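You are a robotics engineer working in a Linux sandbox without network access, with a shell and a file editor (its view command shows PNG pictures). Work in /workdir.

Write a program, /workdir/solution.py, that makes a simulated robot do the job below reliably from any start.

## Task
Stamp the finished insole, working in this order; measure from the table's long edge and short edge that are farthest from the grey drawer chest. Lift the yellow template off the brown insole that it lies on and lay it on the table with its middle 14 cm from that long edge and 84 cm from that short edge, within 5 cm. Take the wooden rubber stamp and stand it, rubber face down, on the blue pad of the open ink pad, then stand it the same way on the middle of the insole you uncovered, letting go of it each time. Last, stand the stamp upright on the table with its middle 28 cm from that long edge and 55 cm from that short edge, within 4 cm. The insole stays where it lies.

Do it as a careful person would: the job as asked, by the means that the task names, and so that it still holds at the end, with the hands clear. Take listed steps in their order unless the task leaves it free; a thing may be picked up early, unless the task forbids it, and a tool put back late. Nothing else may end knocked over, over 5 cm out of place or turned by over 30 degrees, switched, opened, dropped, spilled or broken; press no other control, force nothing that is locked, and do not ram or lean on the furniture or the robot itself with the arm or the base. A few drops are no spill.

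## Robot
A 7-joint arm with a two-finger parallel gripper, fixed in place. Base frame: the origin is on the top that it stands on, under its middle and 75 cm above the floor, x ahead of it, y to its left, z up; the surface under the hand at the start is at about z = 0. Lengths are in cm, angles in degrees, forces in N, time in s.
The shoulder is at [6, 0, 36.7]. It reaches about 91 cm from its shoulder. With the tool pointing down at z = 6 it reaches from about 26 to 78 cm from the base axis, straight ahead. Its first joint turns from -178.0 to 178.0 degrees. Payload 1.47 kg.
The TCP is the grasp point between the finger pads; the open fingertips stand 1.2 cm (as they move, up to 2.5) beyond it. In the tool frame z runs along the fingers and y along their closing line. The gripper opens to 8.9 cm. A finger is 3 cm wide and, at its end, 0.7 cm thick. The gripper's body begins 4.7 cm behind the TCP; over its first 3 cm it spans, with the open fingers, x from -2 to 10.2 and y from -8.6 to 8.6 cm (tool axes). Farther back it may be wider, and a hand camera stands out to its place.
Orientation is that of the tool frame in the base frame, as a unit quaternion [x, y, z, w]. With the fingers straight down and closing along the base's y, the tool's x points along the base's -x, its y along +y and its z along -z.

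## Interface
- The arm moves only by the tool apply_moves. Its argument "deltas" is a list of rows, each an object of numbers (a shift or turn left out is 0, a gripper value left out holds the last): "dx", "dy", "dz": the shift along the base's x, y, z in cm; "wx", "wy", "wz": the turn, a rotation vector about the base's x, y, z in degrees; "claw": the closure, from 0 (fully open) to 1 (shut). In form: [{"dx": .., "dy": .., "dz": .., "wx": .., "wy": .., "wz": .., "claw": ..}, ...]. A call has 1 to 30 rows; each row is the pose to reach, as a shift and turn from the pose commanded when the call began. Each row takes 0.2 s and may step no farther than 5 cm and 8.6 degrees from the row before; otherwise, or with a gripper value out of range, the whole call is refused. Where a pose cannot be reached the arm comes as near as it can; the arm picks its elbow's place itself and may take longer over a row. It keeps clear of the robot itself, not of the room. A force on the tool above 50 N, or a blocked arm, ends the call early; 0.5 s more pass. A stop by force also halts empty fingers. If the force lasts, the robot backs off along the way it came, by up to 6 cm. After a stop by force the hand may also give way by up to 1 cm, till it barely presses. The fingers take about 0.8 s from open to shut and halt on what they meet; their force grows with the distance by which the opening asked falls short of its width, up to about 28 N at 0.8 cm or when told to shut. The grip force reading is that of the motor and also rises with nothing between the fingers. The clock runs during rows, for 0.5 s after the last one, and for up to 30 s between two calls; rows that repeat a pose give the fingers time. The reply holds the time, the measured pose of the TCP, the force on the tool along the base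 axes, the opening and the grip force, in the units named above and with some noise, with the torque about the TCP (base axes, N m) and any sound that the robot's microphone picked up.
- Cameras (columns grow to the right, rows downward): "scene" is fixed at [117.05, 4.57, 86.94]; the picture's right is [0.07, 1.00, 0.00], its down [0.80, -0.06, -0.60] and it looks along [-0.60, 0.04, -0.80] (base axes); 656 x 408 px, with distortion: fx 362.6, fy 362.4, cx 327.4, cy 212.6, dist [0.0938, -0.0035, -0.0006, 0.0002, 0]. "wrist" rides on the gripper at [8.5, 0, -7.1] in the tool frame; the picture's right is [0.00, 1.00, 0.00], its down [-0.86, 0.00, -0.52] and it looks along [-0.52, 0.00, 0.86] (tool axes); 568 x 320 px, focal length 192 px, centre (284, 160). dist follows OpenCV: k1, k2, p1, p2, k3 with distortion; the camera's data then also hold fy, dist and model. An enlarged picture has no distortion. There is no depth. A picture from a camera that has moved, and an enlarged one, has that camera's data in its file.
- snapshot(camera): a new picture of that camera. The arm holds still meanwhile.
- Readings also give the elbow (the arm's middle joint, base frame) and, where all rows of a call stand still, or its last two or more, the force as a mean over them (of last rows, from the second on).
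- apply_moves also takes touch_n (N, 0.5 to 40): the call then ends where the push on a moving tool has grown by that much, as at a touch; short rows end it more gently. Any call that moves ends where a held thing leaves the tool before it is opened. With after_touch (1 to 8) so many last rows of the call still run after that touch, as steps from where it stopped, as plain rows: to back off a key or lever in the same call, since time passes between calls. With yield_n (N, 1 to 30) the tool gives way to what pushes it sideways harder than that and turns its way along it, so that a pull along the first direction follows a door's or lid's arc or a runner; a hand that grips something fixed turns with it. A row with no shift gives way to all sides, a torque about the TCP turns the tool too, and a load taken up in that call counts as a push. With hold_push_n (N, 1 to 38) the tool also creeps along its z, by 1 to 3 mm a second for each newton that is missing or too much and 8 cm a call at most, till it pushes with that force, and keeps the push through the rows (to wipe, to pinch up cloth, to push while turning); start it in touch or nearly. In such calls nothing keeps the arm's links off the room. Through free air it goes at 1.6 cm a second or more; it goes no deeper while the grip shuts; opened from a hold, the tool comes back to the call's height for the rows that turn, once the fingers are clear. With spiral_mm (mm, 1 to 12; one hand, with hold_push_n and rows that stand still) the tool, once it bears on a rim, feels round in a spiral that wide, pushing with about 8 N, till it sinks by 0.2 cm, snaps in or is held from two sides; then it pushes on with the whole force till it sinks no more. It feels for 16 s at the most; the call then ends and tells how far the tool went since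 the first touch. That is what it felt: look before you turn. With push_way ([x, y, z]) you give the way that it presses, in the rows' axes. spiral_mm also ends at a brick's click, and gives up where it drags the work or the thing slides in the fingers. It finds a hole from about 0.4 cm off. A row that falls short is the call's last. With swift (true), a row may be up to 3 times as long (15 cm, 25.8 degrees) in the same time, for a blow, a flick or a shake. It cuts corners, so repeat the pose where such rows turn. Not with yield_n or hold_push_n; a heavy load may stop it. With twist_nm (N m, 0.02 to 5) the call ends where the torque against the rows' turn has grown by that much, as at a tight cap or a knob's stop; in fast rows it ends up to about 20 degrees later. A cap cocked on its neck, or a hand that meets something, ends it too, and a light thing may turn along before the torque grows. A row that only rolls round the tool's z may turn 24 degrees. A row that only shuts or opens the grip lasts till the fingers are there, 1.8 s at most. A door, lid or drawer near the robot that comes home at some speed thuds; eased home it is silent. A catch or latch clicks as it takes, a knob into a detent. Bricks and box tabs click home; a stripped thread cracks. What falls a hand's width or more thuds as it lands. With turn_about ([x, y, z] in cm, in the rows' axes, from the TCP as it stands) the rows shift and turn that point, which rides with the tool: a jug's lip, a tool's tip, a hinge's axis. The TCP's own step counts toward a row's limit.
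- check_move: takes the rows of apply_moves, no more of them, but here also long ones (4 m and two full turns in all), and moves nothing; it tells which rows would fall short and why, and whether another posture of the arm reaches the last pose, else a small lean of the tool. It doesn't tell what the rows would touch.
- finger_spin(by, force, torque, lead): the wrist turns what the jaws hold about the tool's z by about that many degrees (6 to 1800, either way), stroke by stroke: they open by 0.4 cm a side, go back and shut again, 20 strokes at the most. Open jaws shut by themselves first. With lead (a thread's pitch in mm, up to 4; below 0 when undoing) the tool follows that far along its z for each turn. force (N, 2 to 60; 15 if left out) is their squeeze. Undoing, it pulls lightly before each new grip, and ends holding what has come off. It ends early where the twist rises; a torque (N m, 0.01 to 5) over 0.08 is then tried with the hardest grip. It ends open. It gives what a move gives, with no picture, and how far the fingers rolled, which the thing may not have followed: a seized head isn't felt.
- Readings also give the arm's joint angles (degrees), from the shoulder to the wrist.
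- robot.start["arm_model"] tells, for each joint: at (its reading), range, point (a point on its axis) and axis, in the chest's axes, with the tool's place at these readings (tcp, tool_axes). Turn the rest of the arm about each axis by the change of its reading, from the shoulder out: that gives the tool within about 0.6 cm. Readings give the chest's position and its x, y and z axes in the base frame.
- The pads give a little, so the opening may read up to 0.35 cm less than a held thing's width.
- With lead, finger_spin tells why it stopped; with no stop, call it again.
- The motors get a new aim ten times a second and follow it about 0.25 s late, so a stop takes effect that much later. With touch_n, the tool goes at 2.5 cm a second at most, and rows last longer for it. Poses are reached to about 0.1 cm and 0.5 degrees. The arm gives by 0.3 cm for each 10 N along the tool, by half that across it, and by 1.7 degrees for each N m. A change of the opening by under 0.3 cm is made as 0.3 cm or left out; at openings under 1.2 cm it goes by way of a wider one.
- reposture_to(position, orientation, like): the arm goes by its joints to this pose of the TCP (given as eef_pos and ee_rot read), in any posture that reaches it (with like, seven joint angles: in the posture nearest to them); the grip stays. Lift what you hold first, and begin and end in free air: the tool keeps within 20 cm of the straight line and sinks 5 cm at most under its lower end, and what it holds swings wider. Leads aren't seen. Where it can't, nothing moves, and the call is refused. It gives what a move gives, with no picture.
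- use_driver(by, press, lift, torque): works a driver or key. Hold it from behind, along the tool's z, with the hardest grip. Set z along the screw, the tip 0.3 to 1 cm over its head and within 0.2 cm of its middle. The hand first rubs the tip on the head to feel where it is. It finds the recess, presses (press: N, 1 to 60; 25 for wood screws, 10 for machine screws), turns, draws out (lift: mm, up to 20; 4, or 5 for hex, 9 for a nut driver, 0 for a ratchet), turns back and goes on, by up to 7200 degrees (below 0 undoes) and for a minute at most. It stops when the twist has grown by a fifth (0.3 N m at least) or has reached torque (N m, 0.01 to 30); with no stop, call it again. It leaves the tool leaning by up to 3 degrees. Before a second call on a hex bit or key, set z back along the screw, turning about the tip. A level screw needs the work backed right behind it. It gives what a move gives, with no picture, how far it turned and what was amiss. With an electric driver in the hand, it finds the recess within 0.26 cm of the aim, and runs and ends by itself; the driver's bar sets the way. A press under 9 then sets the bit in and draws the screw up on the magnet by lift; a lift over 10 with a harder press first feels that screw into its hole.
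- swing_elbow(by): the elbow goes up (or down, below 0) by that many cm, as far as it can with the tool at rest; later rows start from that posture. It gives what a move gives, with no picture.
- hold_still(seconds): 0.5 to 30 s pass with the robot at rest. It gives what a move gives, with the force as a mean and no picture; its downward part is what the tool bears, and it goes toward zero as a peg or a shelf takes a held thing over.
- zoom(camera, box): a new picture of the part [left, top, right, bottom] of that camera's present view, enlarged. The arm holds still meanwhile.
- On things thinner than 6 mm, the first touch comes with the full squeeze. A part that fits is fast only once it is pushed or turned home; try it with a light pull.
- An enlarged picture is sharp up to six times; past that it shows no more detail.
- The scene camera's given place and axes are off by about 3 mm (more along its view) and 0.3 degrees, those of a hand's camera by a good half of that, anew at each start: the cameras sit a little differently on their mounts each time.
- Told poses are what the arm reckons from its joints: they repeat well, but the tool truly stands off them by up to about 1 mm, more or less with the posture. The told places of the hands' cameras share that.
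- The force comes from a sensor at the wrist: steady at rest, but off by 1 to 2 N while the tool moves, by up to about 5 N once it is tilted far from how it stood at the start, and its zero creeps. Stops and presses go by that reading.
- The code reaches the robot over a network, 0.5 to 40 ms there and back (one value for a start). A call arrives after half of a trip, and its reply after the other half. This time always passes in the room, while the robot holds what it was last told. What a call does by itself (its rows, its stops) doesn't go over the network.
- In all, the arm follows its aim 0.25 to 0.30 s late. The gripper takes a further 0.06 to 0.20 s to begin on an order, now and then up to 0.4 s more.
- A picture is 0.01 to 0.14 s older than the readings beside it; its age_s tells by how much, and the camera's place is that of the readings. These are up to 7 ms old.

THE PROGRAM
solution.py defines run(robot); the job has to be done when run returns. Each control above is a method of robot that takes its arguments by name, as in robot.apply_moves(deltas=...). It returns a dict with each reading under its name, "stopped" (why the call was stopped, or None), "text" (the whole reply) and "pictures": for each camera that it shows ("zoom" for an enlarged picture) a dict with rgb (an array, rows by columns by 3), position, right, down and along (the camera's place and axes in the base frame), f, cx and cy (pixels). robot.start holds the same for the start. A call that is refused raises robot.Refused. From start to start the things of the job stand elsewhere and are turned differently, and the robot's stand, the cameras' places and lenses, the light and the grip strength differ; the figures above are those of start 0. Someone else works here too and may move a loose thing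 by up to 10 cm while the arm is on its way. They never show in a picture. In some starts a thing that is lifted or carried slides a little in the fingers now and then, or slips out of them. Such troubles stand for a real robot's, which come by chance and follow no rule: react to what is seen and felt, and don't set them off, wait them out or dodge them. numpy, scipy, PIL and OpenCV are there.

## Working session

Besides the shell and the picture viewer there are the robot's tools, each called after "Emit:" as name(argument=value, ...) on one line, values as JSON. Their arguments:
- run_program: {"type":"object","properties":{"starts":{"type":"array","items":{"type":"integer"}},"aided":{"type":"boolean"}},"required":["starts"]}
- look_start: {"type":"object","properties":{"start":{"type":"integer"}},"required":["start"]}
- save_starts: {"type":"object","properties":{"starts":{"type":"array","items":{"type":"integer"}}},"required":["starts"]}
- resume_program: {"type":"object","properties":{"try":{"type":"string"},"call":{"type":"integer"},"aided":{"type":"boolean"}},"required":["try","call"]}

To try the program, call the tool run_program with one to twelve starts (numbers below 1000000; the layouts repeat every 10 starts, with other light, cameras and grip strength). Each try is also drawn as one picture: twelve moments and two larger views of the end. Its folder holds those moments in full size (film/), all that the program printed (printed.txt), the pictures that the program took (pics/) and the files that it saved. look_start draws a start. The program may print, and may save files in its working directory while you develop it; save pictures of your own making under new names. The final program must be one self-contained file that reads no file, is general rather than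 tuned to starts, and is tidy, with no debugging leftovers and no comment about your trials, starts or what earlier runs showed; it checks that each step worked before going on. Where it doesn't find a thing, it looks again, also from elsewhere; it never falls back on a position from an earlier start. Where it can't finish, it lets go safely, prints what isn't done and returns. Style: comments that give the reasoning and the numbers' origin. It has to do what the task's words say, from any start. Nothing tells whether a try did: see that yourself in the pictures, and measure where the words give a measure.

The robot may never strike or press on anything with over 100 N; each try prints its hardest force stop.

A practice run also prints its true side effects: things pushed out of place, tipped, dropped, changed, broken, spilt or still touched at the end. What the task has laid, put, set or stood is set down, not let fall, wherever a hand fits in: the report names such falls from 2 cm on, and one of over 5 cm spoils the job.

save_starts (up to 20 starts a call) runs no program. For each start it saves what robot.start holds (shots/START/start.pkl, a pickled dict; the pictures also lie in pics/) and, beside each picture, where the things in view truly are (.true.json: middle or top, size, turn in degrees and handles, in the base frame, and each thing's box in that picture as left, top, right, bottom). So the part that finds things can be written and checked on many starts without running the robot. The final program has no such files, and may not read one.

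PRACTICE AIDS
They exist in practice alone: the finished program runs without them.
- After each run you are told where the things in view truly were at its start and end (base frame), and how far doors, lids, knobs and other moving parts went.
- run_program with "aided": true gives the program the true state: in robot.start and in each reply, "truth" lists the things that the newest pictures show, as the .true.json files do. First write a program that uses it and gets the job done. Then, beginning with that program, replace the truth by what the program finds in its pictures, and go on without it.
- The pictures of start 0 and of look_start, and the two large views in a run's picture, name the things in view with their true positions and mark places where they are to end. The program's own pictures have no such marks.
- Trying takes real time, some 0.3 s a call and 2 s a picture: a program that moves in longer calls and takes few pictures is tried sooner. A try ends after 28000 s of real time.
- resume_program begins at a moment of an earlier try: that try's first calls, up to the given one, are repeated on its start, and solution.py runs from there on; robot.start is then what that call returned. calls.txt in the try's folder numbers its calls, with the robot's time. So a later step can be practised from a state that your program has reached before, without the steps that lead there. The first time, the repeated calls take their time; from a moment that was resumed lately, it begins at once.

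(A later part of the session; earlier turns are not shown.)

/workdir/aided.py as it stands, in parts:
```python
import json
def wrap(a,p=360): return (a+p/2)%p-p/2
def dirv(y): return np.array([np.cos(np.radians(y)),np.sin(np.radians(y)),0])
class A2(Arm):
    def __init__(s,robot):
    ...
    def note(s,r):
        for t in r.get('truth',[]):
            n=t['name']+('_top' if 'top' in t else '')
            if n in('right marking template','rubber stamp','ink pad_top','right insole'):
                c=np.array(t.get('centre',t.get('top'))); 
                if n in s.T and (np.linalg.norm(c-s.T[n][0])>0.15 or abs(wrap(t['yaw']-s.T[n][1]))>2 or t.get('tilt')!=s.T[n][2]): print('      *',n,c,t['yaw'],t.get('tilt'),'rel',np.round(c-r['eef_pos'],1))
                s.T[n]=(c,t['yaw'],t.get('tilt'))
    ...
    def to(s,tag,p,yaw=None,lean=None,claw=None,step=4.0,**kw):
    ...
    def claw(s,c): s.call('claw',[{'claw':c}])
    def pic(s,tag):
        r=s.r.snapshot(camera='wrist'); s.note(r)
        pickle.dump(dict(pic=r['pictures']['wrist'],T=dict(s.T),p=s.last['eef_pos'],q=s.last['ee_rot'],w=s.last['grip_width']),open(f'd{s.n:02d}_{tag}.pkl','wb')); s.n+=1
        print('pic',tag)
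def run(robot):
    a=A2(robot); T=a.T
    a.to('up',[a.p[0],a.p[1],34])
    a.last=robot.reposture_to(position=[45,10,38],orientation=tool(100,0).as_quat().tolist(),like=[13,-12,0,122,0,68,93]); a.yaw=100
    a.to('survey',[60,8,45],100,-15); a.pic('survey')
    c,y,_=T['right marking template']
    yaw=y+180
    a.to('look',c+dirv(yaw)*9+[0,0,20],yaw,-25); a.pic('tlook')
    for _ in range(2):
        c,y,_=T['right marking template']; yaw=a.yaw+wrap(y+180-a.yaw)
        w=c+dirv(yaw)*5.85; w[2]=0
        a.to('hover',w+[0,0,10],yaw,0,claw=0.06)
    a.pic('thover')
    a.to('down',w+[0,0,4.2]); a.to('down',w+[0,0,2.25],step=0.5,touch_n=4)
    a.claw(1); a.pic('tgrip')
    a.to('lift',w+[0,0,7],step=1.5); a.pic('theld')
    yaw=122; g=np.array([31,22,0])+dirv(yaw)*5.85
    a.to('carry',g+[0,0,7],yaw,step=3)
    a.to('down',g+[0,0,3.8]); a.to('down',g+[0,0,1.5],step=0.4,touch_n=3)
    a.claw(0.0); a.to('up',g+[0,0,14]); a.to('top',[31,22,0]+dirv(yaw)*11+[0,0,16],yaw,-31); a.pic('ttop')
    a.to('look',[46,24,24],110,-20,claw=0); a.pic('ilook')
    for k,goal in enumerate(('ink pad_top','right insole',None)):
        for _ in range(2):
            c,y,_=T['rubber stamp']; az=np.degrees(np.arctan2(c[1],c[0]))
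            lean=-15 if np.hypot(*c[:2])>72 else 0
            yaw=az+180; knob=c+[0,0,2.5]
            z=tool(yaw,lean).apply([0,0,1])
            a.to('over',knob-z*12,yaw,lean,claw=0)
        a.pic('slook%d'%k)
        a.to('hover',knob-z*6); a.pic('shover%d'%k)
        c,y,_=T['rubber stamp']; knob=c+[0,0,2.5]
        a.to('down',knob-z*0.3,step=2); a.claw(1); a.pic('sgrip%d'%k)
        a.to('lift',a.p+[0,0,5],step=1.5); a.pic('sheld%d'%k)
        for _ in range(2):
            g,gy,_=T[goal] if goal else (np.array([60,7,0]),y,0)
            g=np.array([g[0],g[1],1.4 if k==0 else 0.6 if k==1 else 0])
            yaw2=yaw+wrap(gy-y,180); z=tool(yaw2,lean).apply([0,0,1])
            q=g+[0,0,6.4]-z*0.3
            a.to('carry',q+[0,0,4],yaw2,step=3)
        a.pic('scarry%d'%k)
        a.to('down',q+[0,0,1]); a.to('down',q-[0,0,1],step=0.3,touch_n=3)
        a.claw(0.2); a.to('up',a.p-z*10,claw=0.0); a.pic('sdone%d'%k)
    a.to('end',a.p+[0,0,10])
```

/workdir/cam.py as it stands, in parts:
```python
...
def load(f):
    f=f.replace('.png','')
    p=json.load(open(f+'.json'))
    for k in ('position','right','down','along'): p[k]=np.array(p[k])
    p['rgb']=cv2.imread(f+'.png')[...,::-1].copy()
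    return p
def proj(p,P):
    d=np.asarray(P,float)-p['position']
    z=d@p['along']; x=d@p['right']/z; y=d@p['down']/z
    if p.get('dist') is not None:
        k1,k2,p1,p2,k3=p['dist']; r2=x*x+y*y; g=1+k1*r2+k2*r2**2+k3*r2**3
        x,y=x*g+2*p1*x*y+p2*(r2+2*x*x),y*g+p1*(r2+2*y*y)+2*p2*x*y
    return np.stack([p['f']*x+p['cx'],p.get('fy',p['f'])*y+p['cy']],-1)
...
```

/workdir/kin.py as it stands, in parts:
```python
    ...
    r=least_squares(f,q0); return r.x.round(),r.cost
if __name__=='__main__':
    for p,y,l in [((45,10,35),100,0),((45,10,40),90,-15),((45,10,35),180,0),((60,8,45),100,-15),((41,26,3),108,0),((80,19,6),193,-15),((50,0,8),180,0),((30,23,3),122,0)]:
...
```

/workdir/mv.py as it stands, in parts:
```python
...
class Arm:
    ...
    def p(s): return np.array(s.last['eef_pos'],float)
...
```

View /workdir/view/a.png

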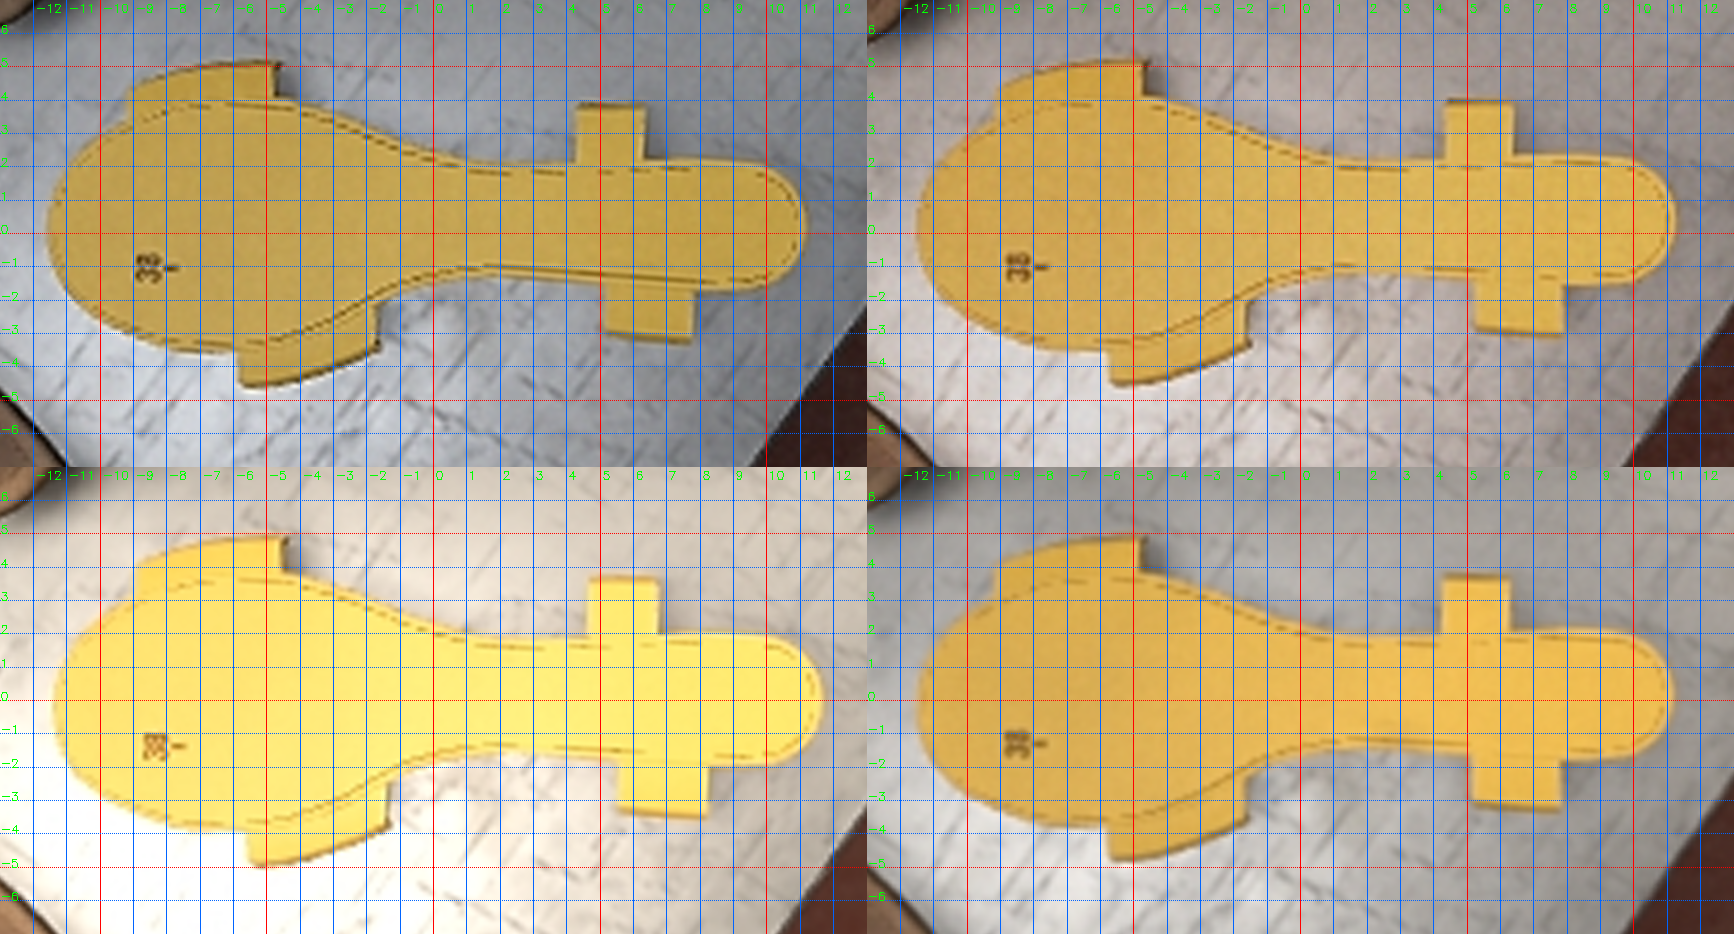

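View /workdir/view/b.png

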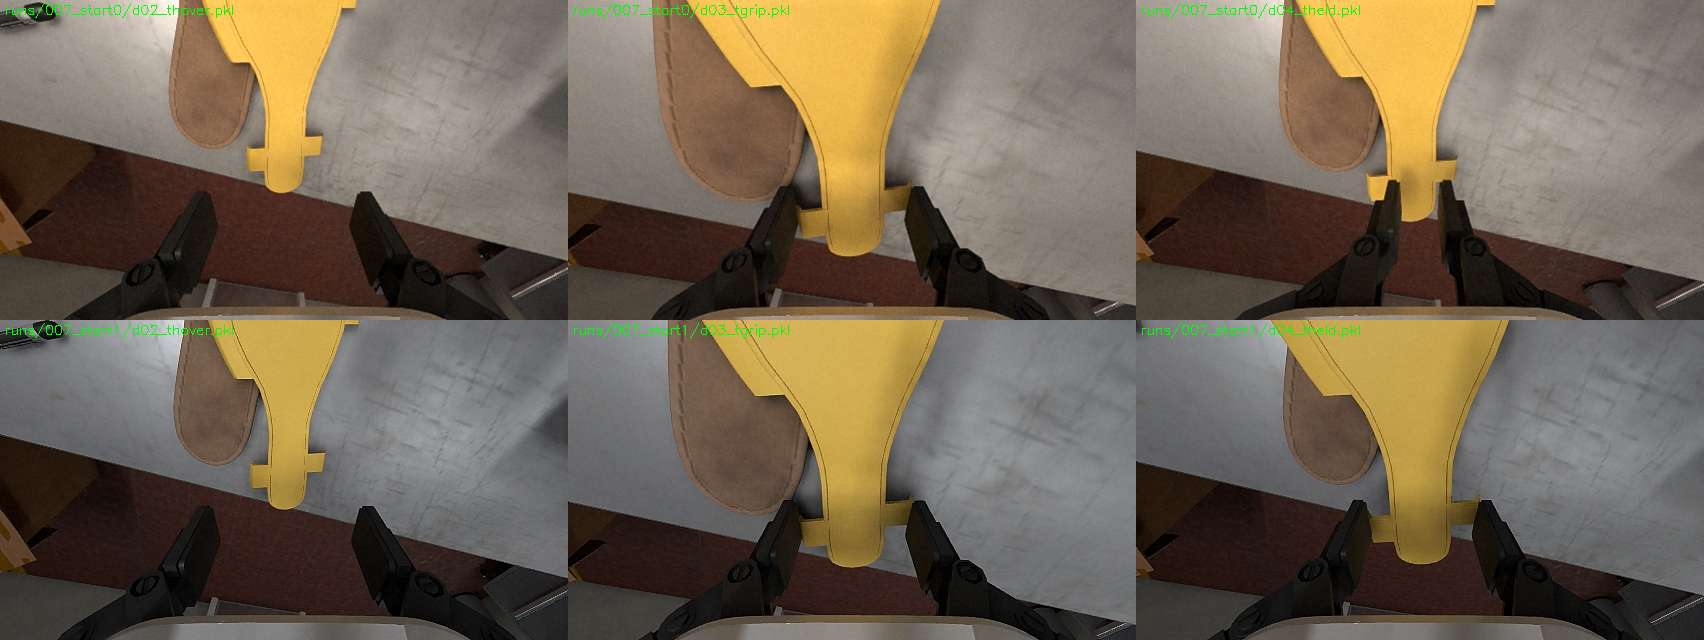

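```bash
cd /workdir; cat > t_col.py <<'EOF'
from cam import *
import pickle,glob,collections
def smask(p,c,yaw,shape):
    x,y=c[:2]; z0=c[2]-3.85
    co,s=np.cos(np.radians(yaw)),np.sin(np.radians(yaw))
    B=np.array([[a*3.0,b*1.3,2.0] for a in(-1,1) for b in(-1,1)])
    t=np.linspace(0,2*np.pi,16,endpoint=False)
    prof=[(2.0,0.9),(3.2,0.6),(4.6,0.7),(5.9,1.3),(6.9,1.4),(7.7,0.9)]
    rings=[np.c_[r*np.cos(t),r*np.sin(t),np.full(16,z)] for z,r in prof]
    ps=[B]+[np.vstack(rings[i:i+2]) for i in range(len(rings)-1)]
    M=np.array([[co,-s,0],[s,co,0],[0,0,1]]); m=np.zeros(shape,np.uint8)
    for a in ps: cv2.fillConvexPoly(m,cv2.convexHull((proj(p,a@M.T+[x,y,z0])*16-8).astype(np.int32)),1,shift=4)
    return cv2.erode(m,np.ones((5,5)))>0
def patch(p,c,r,shape):
    t=np.linspace(0,6.28,12); m=np.zeros(shape,np.uint8)
    cv2.fillConvexPoly(m,proj(p,np.array(c)+np.c_[r*np.cos(t),r*np.sin(t),0*t]).astype(np.int32),1); return m>0
def feat(p):
    a=cv2.GaussianBlur(p['rgb'].astype(np.float32),(0,0),0.8)
    mx,mn=a.max(2),a.min(2)
    g=((mx-mn)<0.22*mx)&(mn>60)&(mx<235)
    w=np.median(a[g]/a[g].mean(1,keepdims=True),0)
    hsv=cv2.cvtColor(a/w/255,cv2.COLOR_RGB2HSV)
    return hsv,w,np.median(a[g])
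def st(h,m): 
    if m.sum()<3: return '-'
    return 'H%3.0f %3.0f %3.0f S%.2f %.2f %.2f V%.2f %.2f'%(*np.percentile((h[m][:,0]+60)%360-60,[3,50,97]),*np.percentile(h[m][:,1],[3,50,97]),*np.percentile(h[m][:,2],[3,97]))
if __name__=='__main__':
  for run in sorted(glob.glob('runs/00[67]_start[12346]')):
    print(run)
    for f in sorted(glob.glob(run+'/d*.pkl')):
        tag=f.split('_')[-1][:-4]
        if tag not in('survey','shover0','slook2','ilook'): continue
        d=pickle.load(open(f,'rb')); p=d['pic']; T=d['T']; h,w,l=feat(p); sh=h.shape[:2]
        c,y,_=T['rubber stamp']
        if tag!='ilook': print(' ',tag,w.round(2),int(l),'stamp',st(h,smask(p,c,y,sh)))
        if tag in('ilook','slook2'): print('      insole',st(h,patch(p,T['right insole'][0]+[0,-7,0],2.5,sh)|patch(p,T['right insole'][0]+[0,9,0],1.5,sh)))
        if tag=='survey': print('      tpl',st(h,patch(p,[44.3,18,1.2],2.5,sh)),'| pad',st(h,patch(p,T['ink pad_top'][0],2,sh)),'| floor',st(h,patch(p,[55,48,0],5,sh)))
EOF
python3 t_col.py
```

```text
runs/006_start3
  survey [1.04 1.01 0.95] 150 stamp H 30  33  35 S0.42 0.47 0.66 V0.31 0.81
      tpl H 42  43  44 S0.63 0.63 0.65 V0.86 0.93 | pad H220 220 221 S0.63 0.65 0.67 V0.62 0.67 | floor H  7  11  13 S0.46 0.51 0.55 V0.25 0.29
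      insole H 23  28  30 S0.35 0.37 0.39 V0.55 0.66
  shover0 [1.04 1.01 0.95] 170 stamp H 29  33  35 S0.12 0.41 0.60 V0.36 0.85
  slook2 [1.04 1.01 0.95] 124 stamp H 30  33  35 S0.47 0.52 0.67 V0.25 0.66
      insole H 22  27  29 S0.35 0.38 0.40 V0.43 0.55
runs/007_start1
  survey [0.99 1.   1.02] 137 stamp H 29  32  33 S0.36 0.42 0.55 V0.40 0.72
      tpl H 42  42  43 S0.63 0.63 0.65 V0.75 0.79 | pad H220 221 222 S0.65 0.67 0.69 V0.51 0.55 | floor H  7  10  12 S0.46 0.51 0.56 V0.23 0.26
      insole H 21  26  28 S0.36 0.38 0.41 V0.36 0.43
  shover0 [0.98 1.   1.02] 118 stamp H 27  31  34 S0.09 0.50 0.72 V0.15 0.56
  slook2 [0.98 1.   1.02] 131 stamp H 29  32  34 S0.42 0.52 0.66 V0.22 0.62
      insole H 21  26  28 S0.35 0.37 0.39 V0.39 0.50
runs/007_start2
  survey [1.06 0.99 0.95] 141 stamp H 30  32  34 S0.33 0.43 0.59 V0.33 0.74
      tpl H 43  44  45 S0.60 0.62 0.64 V0.77 0.83 | pad H220 221 222 S0.64 0.66 0.67 V0.53 0.57 | floor H  8  11  13 S0.47 0.51 0.56 V0.26 0.30
      insole H 22  27  29 S0.36 0.38 0.40 V0.48 0.54
  shover0 [1.06 0.99 0.95] 137 stamp H 25  33 229 S0.01 0.42 0.62 V0.27 0.66
  slook2 [1.06 0.99 0.95] 141 stamp H 28  32  35 S0.19 0.52 0.68 V0.25 0.62
      insole H 22  27  29 S0.36 0.38 0.41 V0.43 0.52
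runs/007_start4
  survey [1.06 1.01 0.93] 146 stamp H 31  33  34 S0.37 0.43 0.61 V0.32 0.75
      tpl H 44  45  45 S0.59 0.61 0.64 V0.74 0.80 | pad H220 221 221 S0.64 0.66 0.68 V0.52 0.54 | floor H 11  11  12 S0.48 0.53 0.57 V0.26 0.29
      insole H 23  28  30 S0.35 0.37 0.39 V0.53 0.60
  shover0 [1.06 1.01 0.93] 156 stamp H 31  33  35 S0.35 0.42 0.61 V0.34 0.78
  slook2 [1.06 1.01 0.93] 147 stamp H 31  33  35 S0.45 0.51 0.66 V0.26 0.70
      insole H 22  27  29 S0.36 0.37 0.40 V0.47 0.57
runs/007_start6
  survey [1.03 1.   0.97] 129 stamp H 30  32  33 S0.41 0.49 0.66 V0.27 0.59
      tpl H 42  42  42 S0.62 0.63 0.64 V0.73 0.77 | pad H220 220 221 S0.65 0.67 0.69 V0.46 0.49 | floor H 10  11  12 S0.48 0.52 0.56 V0.24 0.27
      insole H 23  27  28 S0.37 0.38 0.40 V0.39 0.45
  shover0 [1.03 1.   0.97] 143 stamp H 29  32  34 S0.30 0.46 0.59 V0.28 0.67
  slook2 [1.03 1.   0.97] 140 stamp H 30  32  34 S0.47 0.52 0.65 V0.25 0.61
      insole H 22  26  28 S0.36 0.38 0.40 V0.42 0.50
```

```bash
cd /workdir; python3 - <<'EOF'
s=open('aided.py').read()
s=s.replace("import json","import json\nLOG=open('log.txt','w',buffering=1)\n_p=print\ndef print(*a): _p(*a,file=LOG)")
s=s.replace("np.round(c-r['eef_pos'],1)","np.round(c-s.p,1)")
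s=s.replace("a.pic('survey')","a.pic('survey'); a.to('s2',[72,14,32],130,-25); a.pic('survey2'); a.to('s3',[48,0,34],100,-15); a.pic('survey3')")
s=s.replace("w=c+dirv(yaw)*5.85; w[2]=0","w=c+dirv(yaw)*6.45+dirv(yaw+90)*0.1; w[2]=0; yaw-=2").replace("claw=0.06","claw=0.09")
s=s.replace("""a.to('down',w+[0,0,4.2]); a.to('down',w+[0,0,2.25],step=0.5,touch_n=4)
    a.claw(1); a.pic('tgrip')
    a.to('lift',w+[0,0,7],step=1.5); a.pic('theld')""","""a.to('down',w+[0,0,4.0]); a.to('down',w+[0,0,1.2],step=0.4,touch_n=3); a.to('back',a.p+[0,0,0.5])
    a.claw(1); a.pic('tgrip')
    a.to('lift',w+[0,0,5.5],step=1.5); a.pic('theld')""")
s=s.replace("dirv(yaw)*5.85","dirv(yaw)*6.45").replace("g+[0,0,7],yaw","g+[0,0,5.5],yaw")
s=s.replace("a.to('lift',a.p+[0,0,5],step=1.5)","a.to('lift',a.p+[0,0,3],step=1.5)").replace("a.to('carry',q+[0,0,4],yaw2","a.to('carry',q+[0,0,2.7],yaw2")
s=s.replace("a.pic('sgrip%d'%k)","")
open('aided.py','w').write(s)
EOF
cat mv.py aided.py > solution.py
```

```text
(no output)
```

Emit:
run_program(starts=[5,7,8,9,10,11,12,13,14,15], aided=true)

```text
start 5: the program ran to its end; ended at 85 s after 81 calls; force stops 0; side effects: none; picture: runs/008_start5/film.png
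truly, at the start (base frame, cm): right marking template middle [42.6, 23.8, 1.0], turned -72.0 degrees; table front strip top [20.0, 21.5, 0.0], turned 180.0 degrees; rubber stamp middle [74.2, 5.3, 3.9], turned -77.0 degrees; ink pad top [47.1, -0.5, 1.4], turned 173.0 degrees; right insole middle [48.1, 19.0, 0.6], turned -90.0 degrees; table marking spot top [73.0, 10.0, 0.0], turned 180.0 degrees; wedge insole middle [72.7, -16.6, 13.6], turned 156.0 degrees; wedge insole middle [73.3, -15.8, 12.9], turned 158.0 degrees; ink pad middle [46.7, -4.1, 0.8], turned 173.0 degrees; wedge insole middle [73.9, -15.3, 12.1], turned 160.0 degrees; wedge insole middle [74.4, -14.3, 11.4], turned 163.0 degrees; paper slip middle [64.0, -7.5, 0.1], its own corners [[66.5, -3.8, 0.0], [61.5, -3.8, 0.0], [61.5, -11.2, 0.0], [66.5, -11.2, 0.0]], 100% lying open; work sheet middle [58.0, -23.3, 0.0], its own corners [[65.6, -13.1, 0.0], [50.8, -12.8, 0.0], [50.4, -33.5, 0.0], [65.2, -33.8, 0.0]], 100% lying open; wedge insole middle [75.1, -13.6, 10.7], turned 162.0 degrees; wedge insole middle [75.0, -12.4, 9.9], turned 165.0 degrees; wedge insole middle [75.3, -10.9, 9.2], turned 167.0 degrees
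truly, at the end (base frame, cm): right marking template middle [41.3, 22.4, 1.0], turned -54.0 degrees; table front strip top [20.0, 21.5, 0.0], turned 180.0 degrees; rubber stamp middle [59.9, 7.2, 3.9], turned -90.0 degrees; ink pad top [47.2, -0.5, 1.4], turned 173.0 degrees; right insole middle [48.1, 19.0, 0.6], turned -90.0 degrees; table marking spot top [73.0, 10.0, 0.0], turned 180.0 degrees; wedge insole middle [75.3, -10.9, 9.2], turned 167.0 degrees; wedge insole middle [75.9, -10.0, 8.5], turned 167.0 degrees; wedge insole middle [75.0, -12.4, 9.9], turned 165.0 degrees; wedge insole middle [73.3, -15.8, 12.9], turned 158.0 degrees; wedge insole middle [72.7, -16.6, 13.6], turned 156.0 degrees; wedge insole middle [74.4, -14.3, 11.4], turned 163.0 degrees; wedge insole middle [75.6, -10.2, 7.8], turned 170.0 degrees; wedge insole middle [73.9, -15.3, 12.1], turned 160.0 degrees; wedge insole middle [75.1, -13.6, 10.7], turned 162.0 degrees; wedge insole middle [76.4, -9.4, 7.0], turned 169.0 degrees

start 7: the program ran to its end; ended at 90 s after 81 calls; force stops 0; side effects: ink pad was pushed out of place; marked was pushed out of place; picture: runs/008_start7/film.png
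truly, at the start (base frame, cm): right marking template middle [42.6, 23.8, 1.0], turned -72.0 degrees; table front strip top [20.0, 21.5, 0.0], turned 180.0 degrees; rubber stamp middle [76.6, 14.4, 3.9], turned 90.0 degrees; ink pad top [49.0, -0.4, 1.4], turned 180.0 degrees; right insole middle [48.1, 19.0, 0.6], turned -90.0 degrees; table marking spot top [73.0, 10.0, 0.0], turned 180.0 degrees; marked left insole middle [30.4, -3.2, 5.5], turned 91.0 degrees; marked left insole middle [29.7, -3.9, 6.8], turned 87.0 degrees; marked left insole middle [29.4, -4.5, 7.4], turned 86.0 degrees; marked left insole middle [29.9, -4.5, 6.2], turned 87.0 degrees; marked left insole middle [30.9, -4.1, 4.3], turned 91.0 degrees; marked left insole middle [30.7, -4.6, 4.9], turned 90.0 degrees; marked left insole middle [32.4, -3.4, 1.8], turned 92.0 degrees; marked left insole middle [31.3, -5.0, 3.7], turned 93.0 degrees; marked left insole middle [31.7, -4.9, 2.5], turned 91.0 degrees; marked left insole middle [31.9, -5.5, 3.1], turned 93.0 degrees
truly, at the end (base frame, cm): right marking template middle [41.7, 22.8, 1.0], turned -61.0 degrees; table front strip top [20.0, 21.5, 0.0], turned 180.0 degrees; rubber stamp middle [60.1, 7.6, 3.9], turned -91.0 degrees; ink pad top [33.8, -6.3, 1.4], turned 179.0 degrees; right insole middle [48.1, 18.9, 0.6], turned -91.0 degrees; table marking spot top [73.0, 10.0, 0.0], turned 180.0 degrees; wedge insole middle [75.3, -10.9, 9.2], turned 167.0 degrees; wedge insole middle [75.9, -10.0, 8.5], turned 167.0 degrees; wedge insole middle [75.0, -12.4, 9.9], turned 165.0 degrees; wedge insole middle [73.3, -15.8, 12.9], turned 158.0 degrees; wedge insole middle [72.7, -16.6, 13.6], turned 156.0 degrees; wedge insole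 middle [74.4, -14.3, 11.4], turned 163.0 degrees; wedge insole middle [75.6, -10.2, 7.8], turned 170.0 degrees; wedge insole middle [73.9, -15.3, 12.1], turned 160.0 degrees; wedge insole middle [75.1, -13.6, 10.7], turned 162.0 degrees; wedge insole middle [76.4, -9.4, 7.0], turned 169.0 degrees

start 8: the program ran to its end; ended at 85 s after 81 calls; force stops 0; side effects: right marking template was let fall 3 cm into its place; picture: runs/008_start8/film.png
truly, at the start (base frame, cm): right marking template middle [42.5, 23.8, 1.0], turned -72.0 degrees; table front strip top [20.0, 21.5, 0.0], turned -180.0 degrees; rubber stamp middle [77.1, 21.3, 3.9], turned 53.0 degrees; ink pad top [47.8, -7.3, 1.4], turned 9.0 degrees; right insole middle [48.1, 19.0, 0.6], turned -90.0 degrees; table marking spot top [73.0, 10.0, 0.0], turned -180.0 degrees; ink pad middle [47.2, -3.7, 0.8], turned 9.0 degrees; paper slip middle [64.0, -7.5, 0.1], its own corners [[66.5, -3.8, 0.0], [61.5, -3.8, 0.0], [61.5, -11.2, 0.0], [66.5, -11.2, 0.0]], 100% lying open; marked left insole middle [29.7, -3.9, 6.8], turned 87.0 degrees; marked left insole middle [30.4, -3.2, 5.5], turned 91.0 degrees; marked left insole middle [29.4, -4.5, 7.4], turned 86.0 degrees; marked left insole middle [29.9, -4.5, 6.2], turned 87.0 degrees; marked left insole middle [30.7, -4.6, 4.9], turned 90.0 degrees; marked left insole middle [30.9, -4.1, 4.3], turned 91.0 degrees; wedge insole middle [75.3, -10.9, 9.2], turned 167.0 degrees; marked left insole middle [31.3, -5.0, 3.7], turned 93.0 degrees
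truly, at the end (base frame, cm): right marking template middle [32.9, 23.5, 0.5], turned -52.0 degrees; table front strip top [20.0, 21.5, 0.0], turned -180.0 degrees; rubber stamp middle [59.9, 7.3, 3.9], turned 94.0 degrees; ink pad top [47.8, -7.3, 1.4], turned 9.0 degrees; right insole middle [48.1, 19.1, 0.6], turned -91.0 degrees; table marking spot top [73.0, 10.0, 0.0], turned -180.0 degrees; wedge insole middle [75.3, -10.9, 9.2], turned 167.0 degrees; wedge insole middle [75.9, -10.0, 8.5], turned 167.0 degrees; wedge insole middle [75.0, -12.4, 9.9], turned 165.0 degrees; wedge insole middle [73.4, -15.8, 12.9], turned 158.0 degrees; wedge insole middle [72.8, -16.6, 13.6], turned 157.0 degrees; wedge insole middle [74.5, -14.3, 11.4], turned 163.0 degrees; wedge insole middle [75.6, -10.2, 7.8], turned 170.0 degrees; wedge insole middle [74.0, -15.3, 12.1], turned 160.0 degrees; wedge insole middle [75.2, -13.6, 10.7], turned 162.0 degrees; wedge insole middle [76.4, -9.4, 7.0], turned 169.0 degrees

start 9: the program ran to its end; ended at 90 s after 81 calls; force stops 0; side effects: none; picture: runs/008_start9/film.png
truly, at the start (base frame, cm): right marking template middle [42.6, 23.8, 1.0], turned -72.0 degrees; table front strip top [20.0, 21.5, 0.0], turned 180.0 degrees; rubber stamp middle [75.4, 17.0, 3.9], turned -51.0 degrees; ink pad top [49.0, -0.4, 1.4], turned 180.0 degrees; right insole middle [48.1, 19.0, 0.6], turned -90.0 degrees; table marking spot top [73.0, 10.0, 0.0], turned 180.0 degrees
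truly, at the end (base frame, cm): right marking template middle [31.3, 22.4, 0.5], turned -55.0 degrees; table front strip top [20.0, 21.5, 0.0], turned 180.0 degrees; rubber stamp middle [59.9, 7.3, 3.9], turned -90.0 degrees; ink pad top [49.0, -0.4, 1.4], turned 180.0 degrees; right insole middle [48.1, 19.1, 0.6], turned -90.0 degrees; table marking spot top [73.0, 10.0, 0.0], turned 180.0 degrees; wedge insole middle [75.3, -10.9, 9.2], turned 167.0 degrees; wedge insole middle [75.9, -10.0, 8.5], turned 167.0 degrees; wedge insole middle [75.0, -12.4, 9.9], turned 165.0 degrees; wedge insole middle [73.3, -15.8, 12.9], turned 158.0 degrees; wedge insole middle [72.7, -16.6, 13.6], turned 156.0 degrees; wedge insole middle [74.4, -14.3, 11.4], turned 163.0 degrees; wedge insole middle [75.6, -10.2, 7.8], turned 170.0 degrees; wedge insole middle [73.9, -15.3, 12.1], turned 160.0 degrees; wedge insole middle [75.1, -13.6, 10.7], turned 162.0 degrees; ink pad middle [49.0, -4.0, 0.8], turned 180.0 degrees

start 10: the program ran to its end; ended at 85 s after 81 calls; force stops 0; side effects: none; picture: runs/008_start10/film.png
truly, at the start (base frame, cm): right marking template middle [42.5, 23.8, 1.0], turned -72.0 degrees; table front strip top [20.0, 21.5, 0.0], turned -180.0 degrees; rubber stamp middle [70.4, 17.8, 3.9], turned -56.0 degrees; ink pad top [56.6, -5.4, 1.4], turned 82.0 degrees; right insole middle [48.1, 19.0, 0.6], turned -90.0 degrees; table marking spot top [73.0, 10.0, 0.0], turned -180.0 degrees; ink pad middle [53.0, -4.9, 0.8], turned 82.0 degrees; paper slip middle [64.0, -7.5, 0.1], its own corners [[66.5, -3.8, 0.0], [61.5, -3.8, 0.0], [61.5, -11.2, 0.0], [66.5, -11.2, 0.0]], 100% lying open; wedge insole middle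 [72.8, -16.6, 13.6], turned 157.0 degrees; wedge insole middle [73.4, -15.8, 12.9], turned 158.0 degrees; wedge insole middle [74.0, -15.3, 12.1], turned 160.0 degrees; wedge insole middle [74.5, -14.3, 11.4], turned 163.0 degrees; wedge insole middle [75.0, -12.4, 9.9], turned 165.0 degrees; wedge insole middle [75.3, -10.9, 9.2], turned 167.0 degrees; wedge insole middle [75.2, -13.6, 10.7], turned 162.0 degrees; wedge insole middle [75.9, -10.0, 8.5], turned 167.0 degrees
truly, at the end (base frame, cm): right marking template middle [42.5, 23.6, 1.1], turned -65.0 degrees; table front strip top [20.0, 21.5, 0.0], turned -180.0 degrees; rubber stamp middle [60.2, 7.3, 3.9], turned -90.0 degrees; ink pad top [56.6, -5.4, 1.4], turned 82.0 degrees; right insole middle [48.1, 19.0, 0.6], turned -90.0 degrees; table marking spot top [73.0, 10.0, 0.0], turned -180.0 degrees; wedge insole middle [75.3, -10.9, 9.2], turned 167.0 degrees; wedge insole middle [75.9, -10.0, 8.5], turned 167.0 degrees; ink pad middle [53.0, -4.9, 0.8], turned 82.0 degrees; wedge insole middle [75.0, -12.4, 9.9], turned 165.0 degrees; wedge insole middle [73.4, -15.8, 12.9], turned 158.0 degrees; wedge insole middle [72.8, -16.6, 13.6], turned 157.0 degrees; wedge insole middle [74.5, -14.3, 11.4], turned 163.0 degrees; wedge insole middle [75.6, -10.2, 7.8], turned 170.0 degrees; wedge insole middle [74.0, -15.3, 12.1], turned 160.0 degrees; wedge insole middle [75.2, -13.6, 10.7], turned 162.0 degrees

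start 11: the program ran to its end; ended at 86 s after 81 calls; force stops 0; side effects: stamp tipped; picture: runs/008_start11/film.png
truly, at the start (base frame, cm): right marking template middle [42.6, 23.8, 1.0], turned -72.0 degrees; table front strip top [20.0, 21.5, 0.0], turned 180.0 degrees; rubber stamp middle [69.7, 9.1, 3.9], turned -24.0 degrees; ink pad top [49.0, -0.4, 1.4], turned 180.0 degrees; right insole middle [48.1, 19.0, 0.6], turned -90.0 degrees; table marking spot top [73.0, 10.0, 0.0], turned 180.0 degrees; marked left insole middle [29.4, -4.5, 7.4], turned 86.0 degrees; marked left insole middle [29.7, -3.9, 6.8], turned 87.0 degrees; marked left insole middle [29.9, -4.5, 6.2], turned 87.0 degrees; marked left insole middle [30.4, -3.2, 5.5], turned 91.0 degrees; marked left insole middle [30.7, -4.6, 4.9], turned 90.0 degrees; ink pad middle [49.0, -4.0, 0.8], turned 180.0 degrees; marked left insole middle [30.9, -4.1, 4.3], turned 91.0 degrees; marked left insole middle [31.3, -5.0, 3.7], turned 93.0 degrees; marked left insole middle [31.9, -5.5, 3.1], turned 93.0 degrees; marked left insole middle [31.7, -4.9, 2.5], turned 91.0 degrees
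truly, at the end (base frame, cm): right marking template middle [31.4, 22.3, 0.5], turned -55.0 degrees; table front strip top [20.0, 21.5, 0.0], turned 180.0 degrees; rubber stamp middle [51.4, 16.5, 1.7], turned -84.0 degrees; ink pad top [43.8, -1.6, 1.4], turned -165.0 degrees; right insole middle [48.1, 19.0, 0.6], turned -90.0 degrees; table marking spot top [73.0, 10.0, 0.0], turned 180.0 degrees; wedge insole middle [75.3, -10.9, 9.2], turned 167.0 degrees; wedge insole middle [75.9, -10.0, 8.5], turned 167.0 degrees; wedge insole middle [75.0, -12.4, 9.9], turned 165.0 degrees; wedge insole middle [73.3, -15.8, 12.9], turned 158.0 degrees; wedge insole middle [72.7, -16.6, 13.6], turned 156.0 degrees; wedge insole middle [75.6, -10.2, 7.8], turned 170.0 degrees; wedge insole middle [74.4, -14.3, 11.4], turned 163.0 degrees; wedge insole middle [73.9, -15.3, 12.1], turned 160.0 degrees; wedge insole middle [75.1, -13.6, 10.7], turned 162.0 degrees; wedge insole middle [76.4, -9.4, 7.0], turned 169.0 degrees

start 12: the program ran to its end; ended at 87 s after 81 calls; force stops 0; side effects: none; picture: runs/008_start12/film.png
truly, at the start (base frame, cm): right marking template middle [42.5, 23.8, 1.0], turned -72.0 degrees; table front strip top [20.0, 21.5, 0.0], turned -180.0 degrees; rubber stamp middle [73.6, 8.9, 3.9], turned 12.0 degrees; ink pad top [49.0, -0.4, 1.4], turned -180.0 degrees; right insole middle [48.1, 19.0, 0.6], turned -90.0 degrees; table marking spot top [73.0, 10.0, 0.0], turned -180.0 degrees; ink pad middle [49.0, -4.0, 0.8], turned -180.0 degrees; paper slip middle [64.0, -7.5, 0.1], its own corners [[66.5, -3.8, 0.0], [61.5, -3.8, 0.0], [61.5, -11.2, 0.0], [66.5, -11.2, 0.0]], 100% lying open; wedge insole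 middle [72.8, -16.6, 13.6], turned 157.0 degrees; wedge insole middle [75.3, -10.9, 9.2], turned 167.0 degrees; wedge insole middle [73.4, -15.8, 12.9], turned 158.0 degrees; marked left insole middle [29.7, -3.9, 6.8], turned 87.0 degrees; marked left insole middle [29.4, -4.5, 7.4], turned 86.0 degrees; wedge insole middle [75.0, -12.4, 9.9], turned 165.0 degrees; marked left insole middle [30.4, -3.2, 5.5], turned 91.0 degrees; wedge insole middle [75.9, -10.0, 8.5], turned 167.0 degrees
truly, at the end (base frame, cm): right marking template middle [31.4, 22.0, 0.5], turned -54.0 degrees; table front strip top [20.0, 21.5, 0.0], turned -180.0 degrees; rubber stamp middle [60.0, 7.3, 3.9], turned 89.0 degrees; ink pad top [49.1, -0.4, 1.4], turned 180.0 degrees; right insole middle [48.1, 19.1, 0.6], turned -91.0 degrees; table marking spot top [73.0, 10.0, 0.0], turned -180.0 degrees; wedge insole middle [75.3, -10.9, 9.2], turned 167.0 degrees; wedge insole middle [75.9, -10.0, 8.5], turned 167.0 degrees; wedge insole middle [75.0, -12.4, 9.9], turned 165.0 degrees; wedge insole middle [73.4, -15.8, 12.9], turned 158.0 degrees; wedge insole middle [72.8, -16.6, 13.6], turned 157.0 degrees; wedge insole middle [74.5, -14.3, 11.4], turned 163.0 degrees; wedge insole middle [75.6, -10.2, 7.8], turned 170.0 degrees; wedge insole middle [74.0, -15.3, 12.1], turned 160.0 degrees; ink pad middle [49.1, -4.0, 0.8], turned 180.0 degrees; wedge insole middle [75.2, -13.6, 10.7], turned 162.0 degrees

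start 13: the program ran to its end; ended at 86 s after 81 calls; force stops 0; side effects: none; picture: runs/008_start13/film.png
truly, at the start (base frame, cm): right marking template middle [42.6, 23.8, 1.0], turned -72.0 degrees; table front strip top [20.0, 21.5, 0.0], turned 180.0 degrees; rubber stamp middle [79.7, 19.1, 3.9], turned 31.0 degrees; ink pad top [49.0, -0.4, 1.4], turned 180.0 degrees; right insole middle [48.1, 19.0, 0.6], turned -90.0 degrees; table marking spot top [73.0, 10.0, 0.0], turned 180.0 degrees
truly, at the end (base frame, cm): right marking template middle [31.5, 22.2, 0.5], turned -55.0 degrees; table front strip top [20.0, 21.5, 0.0], turned 180.0 degrees; rubber stamp middle [59.9, 7.4, 3.9], turned 89.0 degrees; ink pad top [49.0, -0.4, 1.4], turned 180.0 degrees; right insole middle [48.1, 19.0, 0.6], turned -91.0 degrees; table marking spot top [73.0, 10.0, 0.0], turned 180.0 degrees; wedge insole middle [75.3, -10.9, 9.2], turned 167.0 degrees; wedge insole middle [75.9, -10.0, 8.5], turned 167.0 degrees; wedge insole middle [75.0, -12.4, 9.9], turned 165.0 degrees; wedge insole middle [73.3, -15.8, 12.9], turned 158.0 degrees; wedge insole middle [72.7, -16.6, 13.6], turned 156.0 degrees; wedge insole middle [74.4, -14.3, 11.4], turned 163.0 degrees; wedge insole middle [73.9, -15.3, 12.1], turned 160.0 degrees; wedge insole middle [75.6, -10.2, 7.8], turned 170.0 degrees; wedge insole middle [75.1, -13.6, 10.7], turned 162.0 degrees; ink pad middle [49.0, -4.0, 0.8], turned 180.0 degrees

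start 14: the program ran to its end; ended at 82 s after 81 calls; force stops 0; side effects: none; picture: runs/008_start14/film.png
truly, at the start (base frame, cm): right marking template middle [42.6, 23.8, 1.0], turned -72.0 degrees; table front strip top [20.0, 21.5, 0.0], turned 180.0 degrees; rubber stamp middle [77.1, 7.7, 3.9], turned 1.0 degrees; ink pad top [45.8, -3.1, 1.4], turned -96.0 degrees; right insole middle [48.1, 19.0, 0.6], turned -90.0 degrees; table marking spot top [73.0, 10.0, 0.0], turned 180.0 degrees; marked left insole middle [29.7, -3.9, 6.8], turned 87.0 degrees; marked left insole middle [30.4, -3.2, 5.5], turned 91.0 degrees; marked left insole middle [29.4, -4.5, 7.4], turned 86.0 degrees; marked left insole middle [29.9, -4.5, 6.2], turned 87.0 degrees; marked left insole middle [30.9, -4.1, 4.3], turned 91.0 degrees; marked left insole middle [30.7, -4.6, 4.9], turned 90.0 degrees; marked left insole middle [32.4, -3.4, 1.8], turned 92.0 degrees; marked left insole middle [31.3, -5.0, 3.7], turned 93.0 degrees; marked left insole middle [31.7, -4.9, 2.5], turned 91.0 degrees; marked left insole middle [31.9, -5.5, 3.1], turned 93.0 degrees
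truly, at the end (base frame, cm): right marking template middle [31.4, 22.3, 0.5], turned -55.0 degrees; table front strip top [20.0, 21.5, 0.0], turned 180.0 degrees; rubber stamp middle [59.8, 7.7, 3.9], turned 89.0 degrees; ink pad top [45.8, -3.1, 1.4], turned -96.0 degrees; right insole middle [48.1, 19.1, 0.6], turned -90.0 degrees; table marking spot top [73.0, 10.0, 0.0], turned 180.0 degrees; wedge insole middle [75.3, -10.9, 9.2], turned 167.0 degrees; wedge insole middle [75.9, -10.0, 8.5], turned 167.0 degrees; wedge insole middle [75.0, -12.4, 9.9], turned 165.0 degrees; wedge insole middle [73.3, -15.8, 12.9], turned 158.0 degrees; wedge insole middle [72.7, -16.6, 13.6], turned 156.0 degrees; wedge insole middle [74.4, -14.3, 11.4], turned 163.0 degrees; wedge insole middle [73.9, -15.3, 12.1], turned 160.0 degrees; wedge insole middle [75.6, -10.2, 7.8], turned 170.0 degrees; wedge insole middle [75.1, -13.6, 10.7], turned 162.0 degrees; wedge insole middle [76.4, -9.4, 7.0], turned 169.0 degrees

start 15: the program ran to its end; ended at 90 s after 81 calls; force stops 0; side effects: none; picture: runs/008_start15/film.png
truly, at the start (base frame, cm): right marking template middle [42.6, 23.8, 1.0], turned -72.0 degrees; table front strip top [20.0, 21.5, 0.0], turned 180.0 degrees; rubber stamp middle [74.2, 5.3, 3.9], turned -77.0 degrees; ink pad top [47.1, -0.5, 1.4], turned 173.0 degrees; right insole middle [48.1, 19.0, 0.6], turned -90.0 degrees; table marking spot top [73.0, 10.0, 0.0], turned 180.0 degrees; marked left insole middle [29.7, -3.9, 6.8], turned 87.0 degrees; marked left insole middle [30.4, -3.2, 5.5], turned 91.0 degrees; marked left insole middle [29.4, -4.5, 7.4], turned 86.0 degrees; marked left insole middle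 [29.9, -4.5, 6.2], turned 87.0 degrees; marked left insole middle [30.9, -4.1, 4.3], turned 91.0 degrees; marked left insole middle [30.7, -4.6, 4.9], turned 90.0 degrees; marked left insole middle [32.4, -3.4, 1.8], turned 92.0 degrees; marked left insole middle [31.3, -5.0, 3.7], turned 93.0 degrees; pen middle [65.8, 27.6, 0.5], turned -153.0 degrees; marked left insole middle [31.7, -4.9, 2.5], turned 91.0 degrees
truly, at the end (base frame, cm): right marking template middle [42.7, 23.4, 1.1], turned -64.0 degrees; table front strip top [20.0, 21.5, 0.0], turned 180.0 degrees; rubber stamp middle [60.0, 7.2, 3.9], turned -90.0 degrees; ink pad top [47.1, -0.5, 1.4], turned 173.0 degrees; right insole middle [48.1, 19.0, 0.6], turned -91.0 degrees; table marking spot top [73.0, 10.0, 0.0], turned 180.0 degrees; wedge insole middle [75.3, -10.9, 9.2], turned 167.0 degrees; wedge insole middle [75.9, -10.0, 8.5], turned 167.0 degrees; wedge insole middle [75.0, -12.4, 9.9], turned 165.0 degrees; wedge insole middle [73.3, -15.8, 12.9], turned 158.0 degrees; wedge insole middle [72.7, -16.6, 13.6], turned 156.0 degrees; wedge insole middle [74.4, -14.3, 11.4], turned 163.0 degrees; wedge insole middle [75.6, -10.2, 7.8], turned 170.0 degrees; wedge insole middle [73.9, -15.3, 12.1], turned 160.0 degrees; wedge insole middle [75.1, -13.6, 10.7], turned 162.0 degrees; wedge insole middle [76.4, -9.4, 7.0], turned 169.0 degrees
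```

```bash
cd /workdir; cl(){ sed -e "s/{'mean force.*//; s/the force on the tool changed.*//;s/right marking //; s/the commanded pose.*//; s/ {}//" | grep -v '^pic' | cut -c1-130; }; for s in 5 7 8 10 15 9; do echo == $s; sed -n '/pic thover/,/pic ttop/p' runs/008_start$s/log.txt | cl | tail -n +2 | head -n -4 | head -13; done
```

```text
== 5
down 19.2 [40.47, 29.96, 2.16] [-0.5, 0.4, 1.0] 8.12 0.3 stopped in row 8: 
back 19.9 [40.54, 29.86, 2.56] [-0.1, -0.1, -0.5] 8.08 0.0 
claw 22.3 [41.15, 30.33, 3.62] [4.0, 2.1, 15.7] 3.44 14.4  
      * template [42.4 23.6  1. ] -68.0 6 rel [ 1.2 -6.7 -2.6]
      * right insole [48.1 19.   0.5] -90.0 1 rel [  7.  -11.3  -3.1]
lift 23.2 [39.93, 29.42, 4.46] [0.2, -0.4, -0.3] 0.0 8.4 stopped in row 2: the held thing left the tool; 
      * template [41.4 22.4  1. ] -55.0 7 rel [ 1.5 -7.  -3.5]
      * right insole [48.1 19.   0.6] -90.0 0 rel [  8.2 -10.4  -3.9]
carry 24.8 [27.6, 27.45, 5.51] [0.0, -0.1, 0.2] 0.0 23.3 
      * template [41.4 22.4  1. ] -55.0 8 rel [13.8 -5.1 -4.5]
down 25.5 [27.64, 27.45, 3.79] [0.0, 0.0, -0.4] 0.0 22.9 
== 7
down 20.4 [40.49, 29.98, 2.1] [-0.4, -0.3, -0.4] 8.09 0.0 stopped in row 7: 
back 21.2 [40.53, 29.93, 2.67] [-0.4, -0.1, -0.1] 8.09 0.0 
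claw 22.9 [40.95, 30.22, 3.52] [-0.5, -0.9, 9.2] 4.25 7.2 stopped in row 1: the held thing left the tool; 
      * template [42.4 23.5  1. ] -68.0 7 rel [ 1.4 -6.7 -2.5]
lift 23.9 [40.35, 29.82, 5.17] [-0.2, 0.1, 0.1] 0.0 21.4 stopped in row 2: the held thing left the tool; 
      * template [41.7 22.8  1. ] -61.0 8 rel [ 1.4 -7.  -4.2]
carry 25.6 [27.55, 27.46, 5.47] [0.0, 0.0, -0.3] 0.0 20.6 
down 26.5 [27.61, 27.53, 3.8] [-0.2, -0.3, -0.1] 0.0 21.0 
== 8
down 22.0 [40.43, 29.93, 1.54] [-0.3, 0.2, 1.2] 8.11 0.5 stopped in row 7: 
back 22.8 [40.42, 29.88, 2.07] [-0.1, 0.0, -0.1] 8.09 0.0 
claw 24.5 [40.46, 29.89, 2.1] [-1.0, 0.4, 2.5] 7.25 24.3  
      * template [42.6 23.6  1. ] -71.0 8 rel [ 2.1 -6.3 -1.1]
lift 25.6 [40.33, 29.87, 5.4] [-0.1, -0.3, -0.3] 7.13 22.2 
      * template [42.6 23.6  4.3] -70.0 10 rel [ 2.3 -6.3 -1.1]
carry 27.1 [27.62, 27.48, 5.55] [0.0, 0.1, 0.1] 7.13 0.0 
      * template [31.4 22.6  0.7] -51.0 2 rel [ 3.8 -4.9 -4.8]
down 27.7 [27.59, 27.42, 4.46] [0.1, -0.3, -0.1] 3.43 2.4 stopped in row 1: the held thing left the tool; 
      * template [31.4 22.6  0.5] -51.0 1 rel [ 3.8 -4.8 -4. ]
down 29.2 [27.61, 27.49, 3.47] [-0.2, 0.0, 1.3] 0.0 19.1 stopped in row 5: 
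      * template [31.4 22.6  0.5] -51.0 2 rel [ 3.8 -4.9 -3. ]
== 10
down 21.4 [40.39, 29.85, 1.59] [-0.1, 0.3, 0.7] 8.12 0.4 stopped in row 7: 
back 22.1 [40.28, 29.91, 2.12] [0.0, 0.0, -0.2] 8.08 0.0 
claw 23.8 [40.33, 29.88, 2.19] [-0.7, -0.2, 3.0] 7.2 19.5  
      * template [42.6 23.6  1.1] -70.0 8 rel [ 2.3 -6.3 -1.1]
lift 25.0 [40.42, 29.92, 4.85] [-0.8, 0.8, 0.1] 0.0 1.9 stopped in row 3: the held thing left the tool; 
      * template [42.6 23.5  1.1] -65.0 8 rel [ 2.2 -6.4 -3.7]
carry 26.6 [27.55, 27.47, 5.55] [0.2, 0.2, 0.0] 0.0 15.9 
down 27.3 [27.65, 27.39, 3.75] [0.0, 0.2, -0.2] 0.0 15.6 
== 15
down 22.6 [40.46, 29.87, 1.54] [-0.3, 0.1, 1.1] 8.12 0.3 stopped in row 8: 
back 23.3 [40.46, 29.94, 2.0] [0.1, 0.0, -0.1] 8.08 0.1 
claw 25.1 [40.47, 29.99, 2.06] [-0.1, -0.3, 2.5] 7.24 27.3  
lift 26.5 [40.42, 29.84, 5.45] [-0.1, 0.4, 0.3] 0.0 11.6 stopped in row 3: the held thing left the tool; 
      * template [42.7 23.3  1.1] -63.0 8 rel [ 2.3 -6.5 -4.4]
carry 28.1 [27.52, 27.48, 5.52] [-0.5, 0.0, 0.0] 0.0 22.7 
down 28.9 [27.67, 27.41, 3.83] [-0.3, 0.2, 0.3] 0.0 22.5 
== 9
down 20.9 [40.55, 29.92, 2.12] [0.3, 0.1, 0.8] 8.11 0.5 stopped in row 7: 
      * template [42.5 23.8  1. ] -72.0 7 rel [ 2.  -6.1 -1.1]
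      * right insole [48.1 19.   0.6] -90.0 1 rel [  7.6 -10.9  -1.5]
back 21.7 [40.56, 29.87, 2.58] [0.0, -0.2, -0.3] 8.09 0.1 
      * template [42.6 23.8  1. ] -72.0 8 rel [ 2.  -6.1 -1.6]
      * right insole [48.1 19.   0.6] -90.0 0 rel [  7.5 -10.9  -2. ]
claw 23.4 [40.63, 29.92, 2.77] [-0.3, -0.1, 3.5] 6.79 26.9  
      * template [42.7 23.9  1.1] -72.0 6 rel [ 2.1 -6.  -1.7]
lift 24.9 [40.43, 29.9, 5.33] [0.0, 0.0, -0.6] 6.6 27.2 
      * template [42.7 23.9  3.5] -71.0 6 rel [ 2.3 -6.  -1.8]
carry 26.6 [27.59, 27.39, 5.52] [0.3, 0.1, -0.5] 6.6 27.8 
      * template [31.3 22.2  3.7] -55.0 6 rel [ 3.7 -5.2 -1.8]
down 28.1 [27.57, 27.63, 3.85] [0.2, 0.2, -0.5] 6.6 27.1 
```

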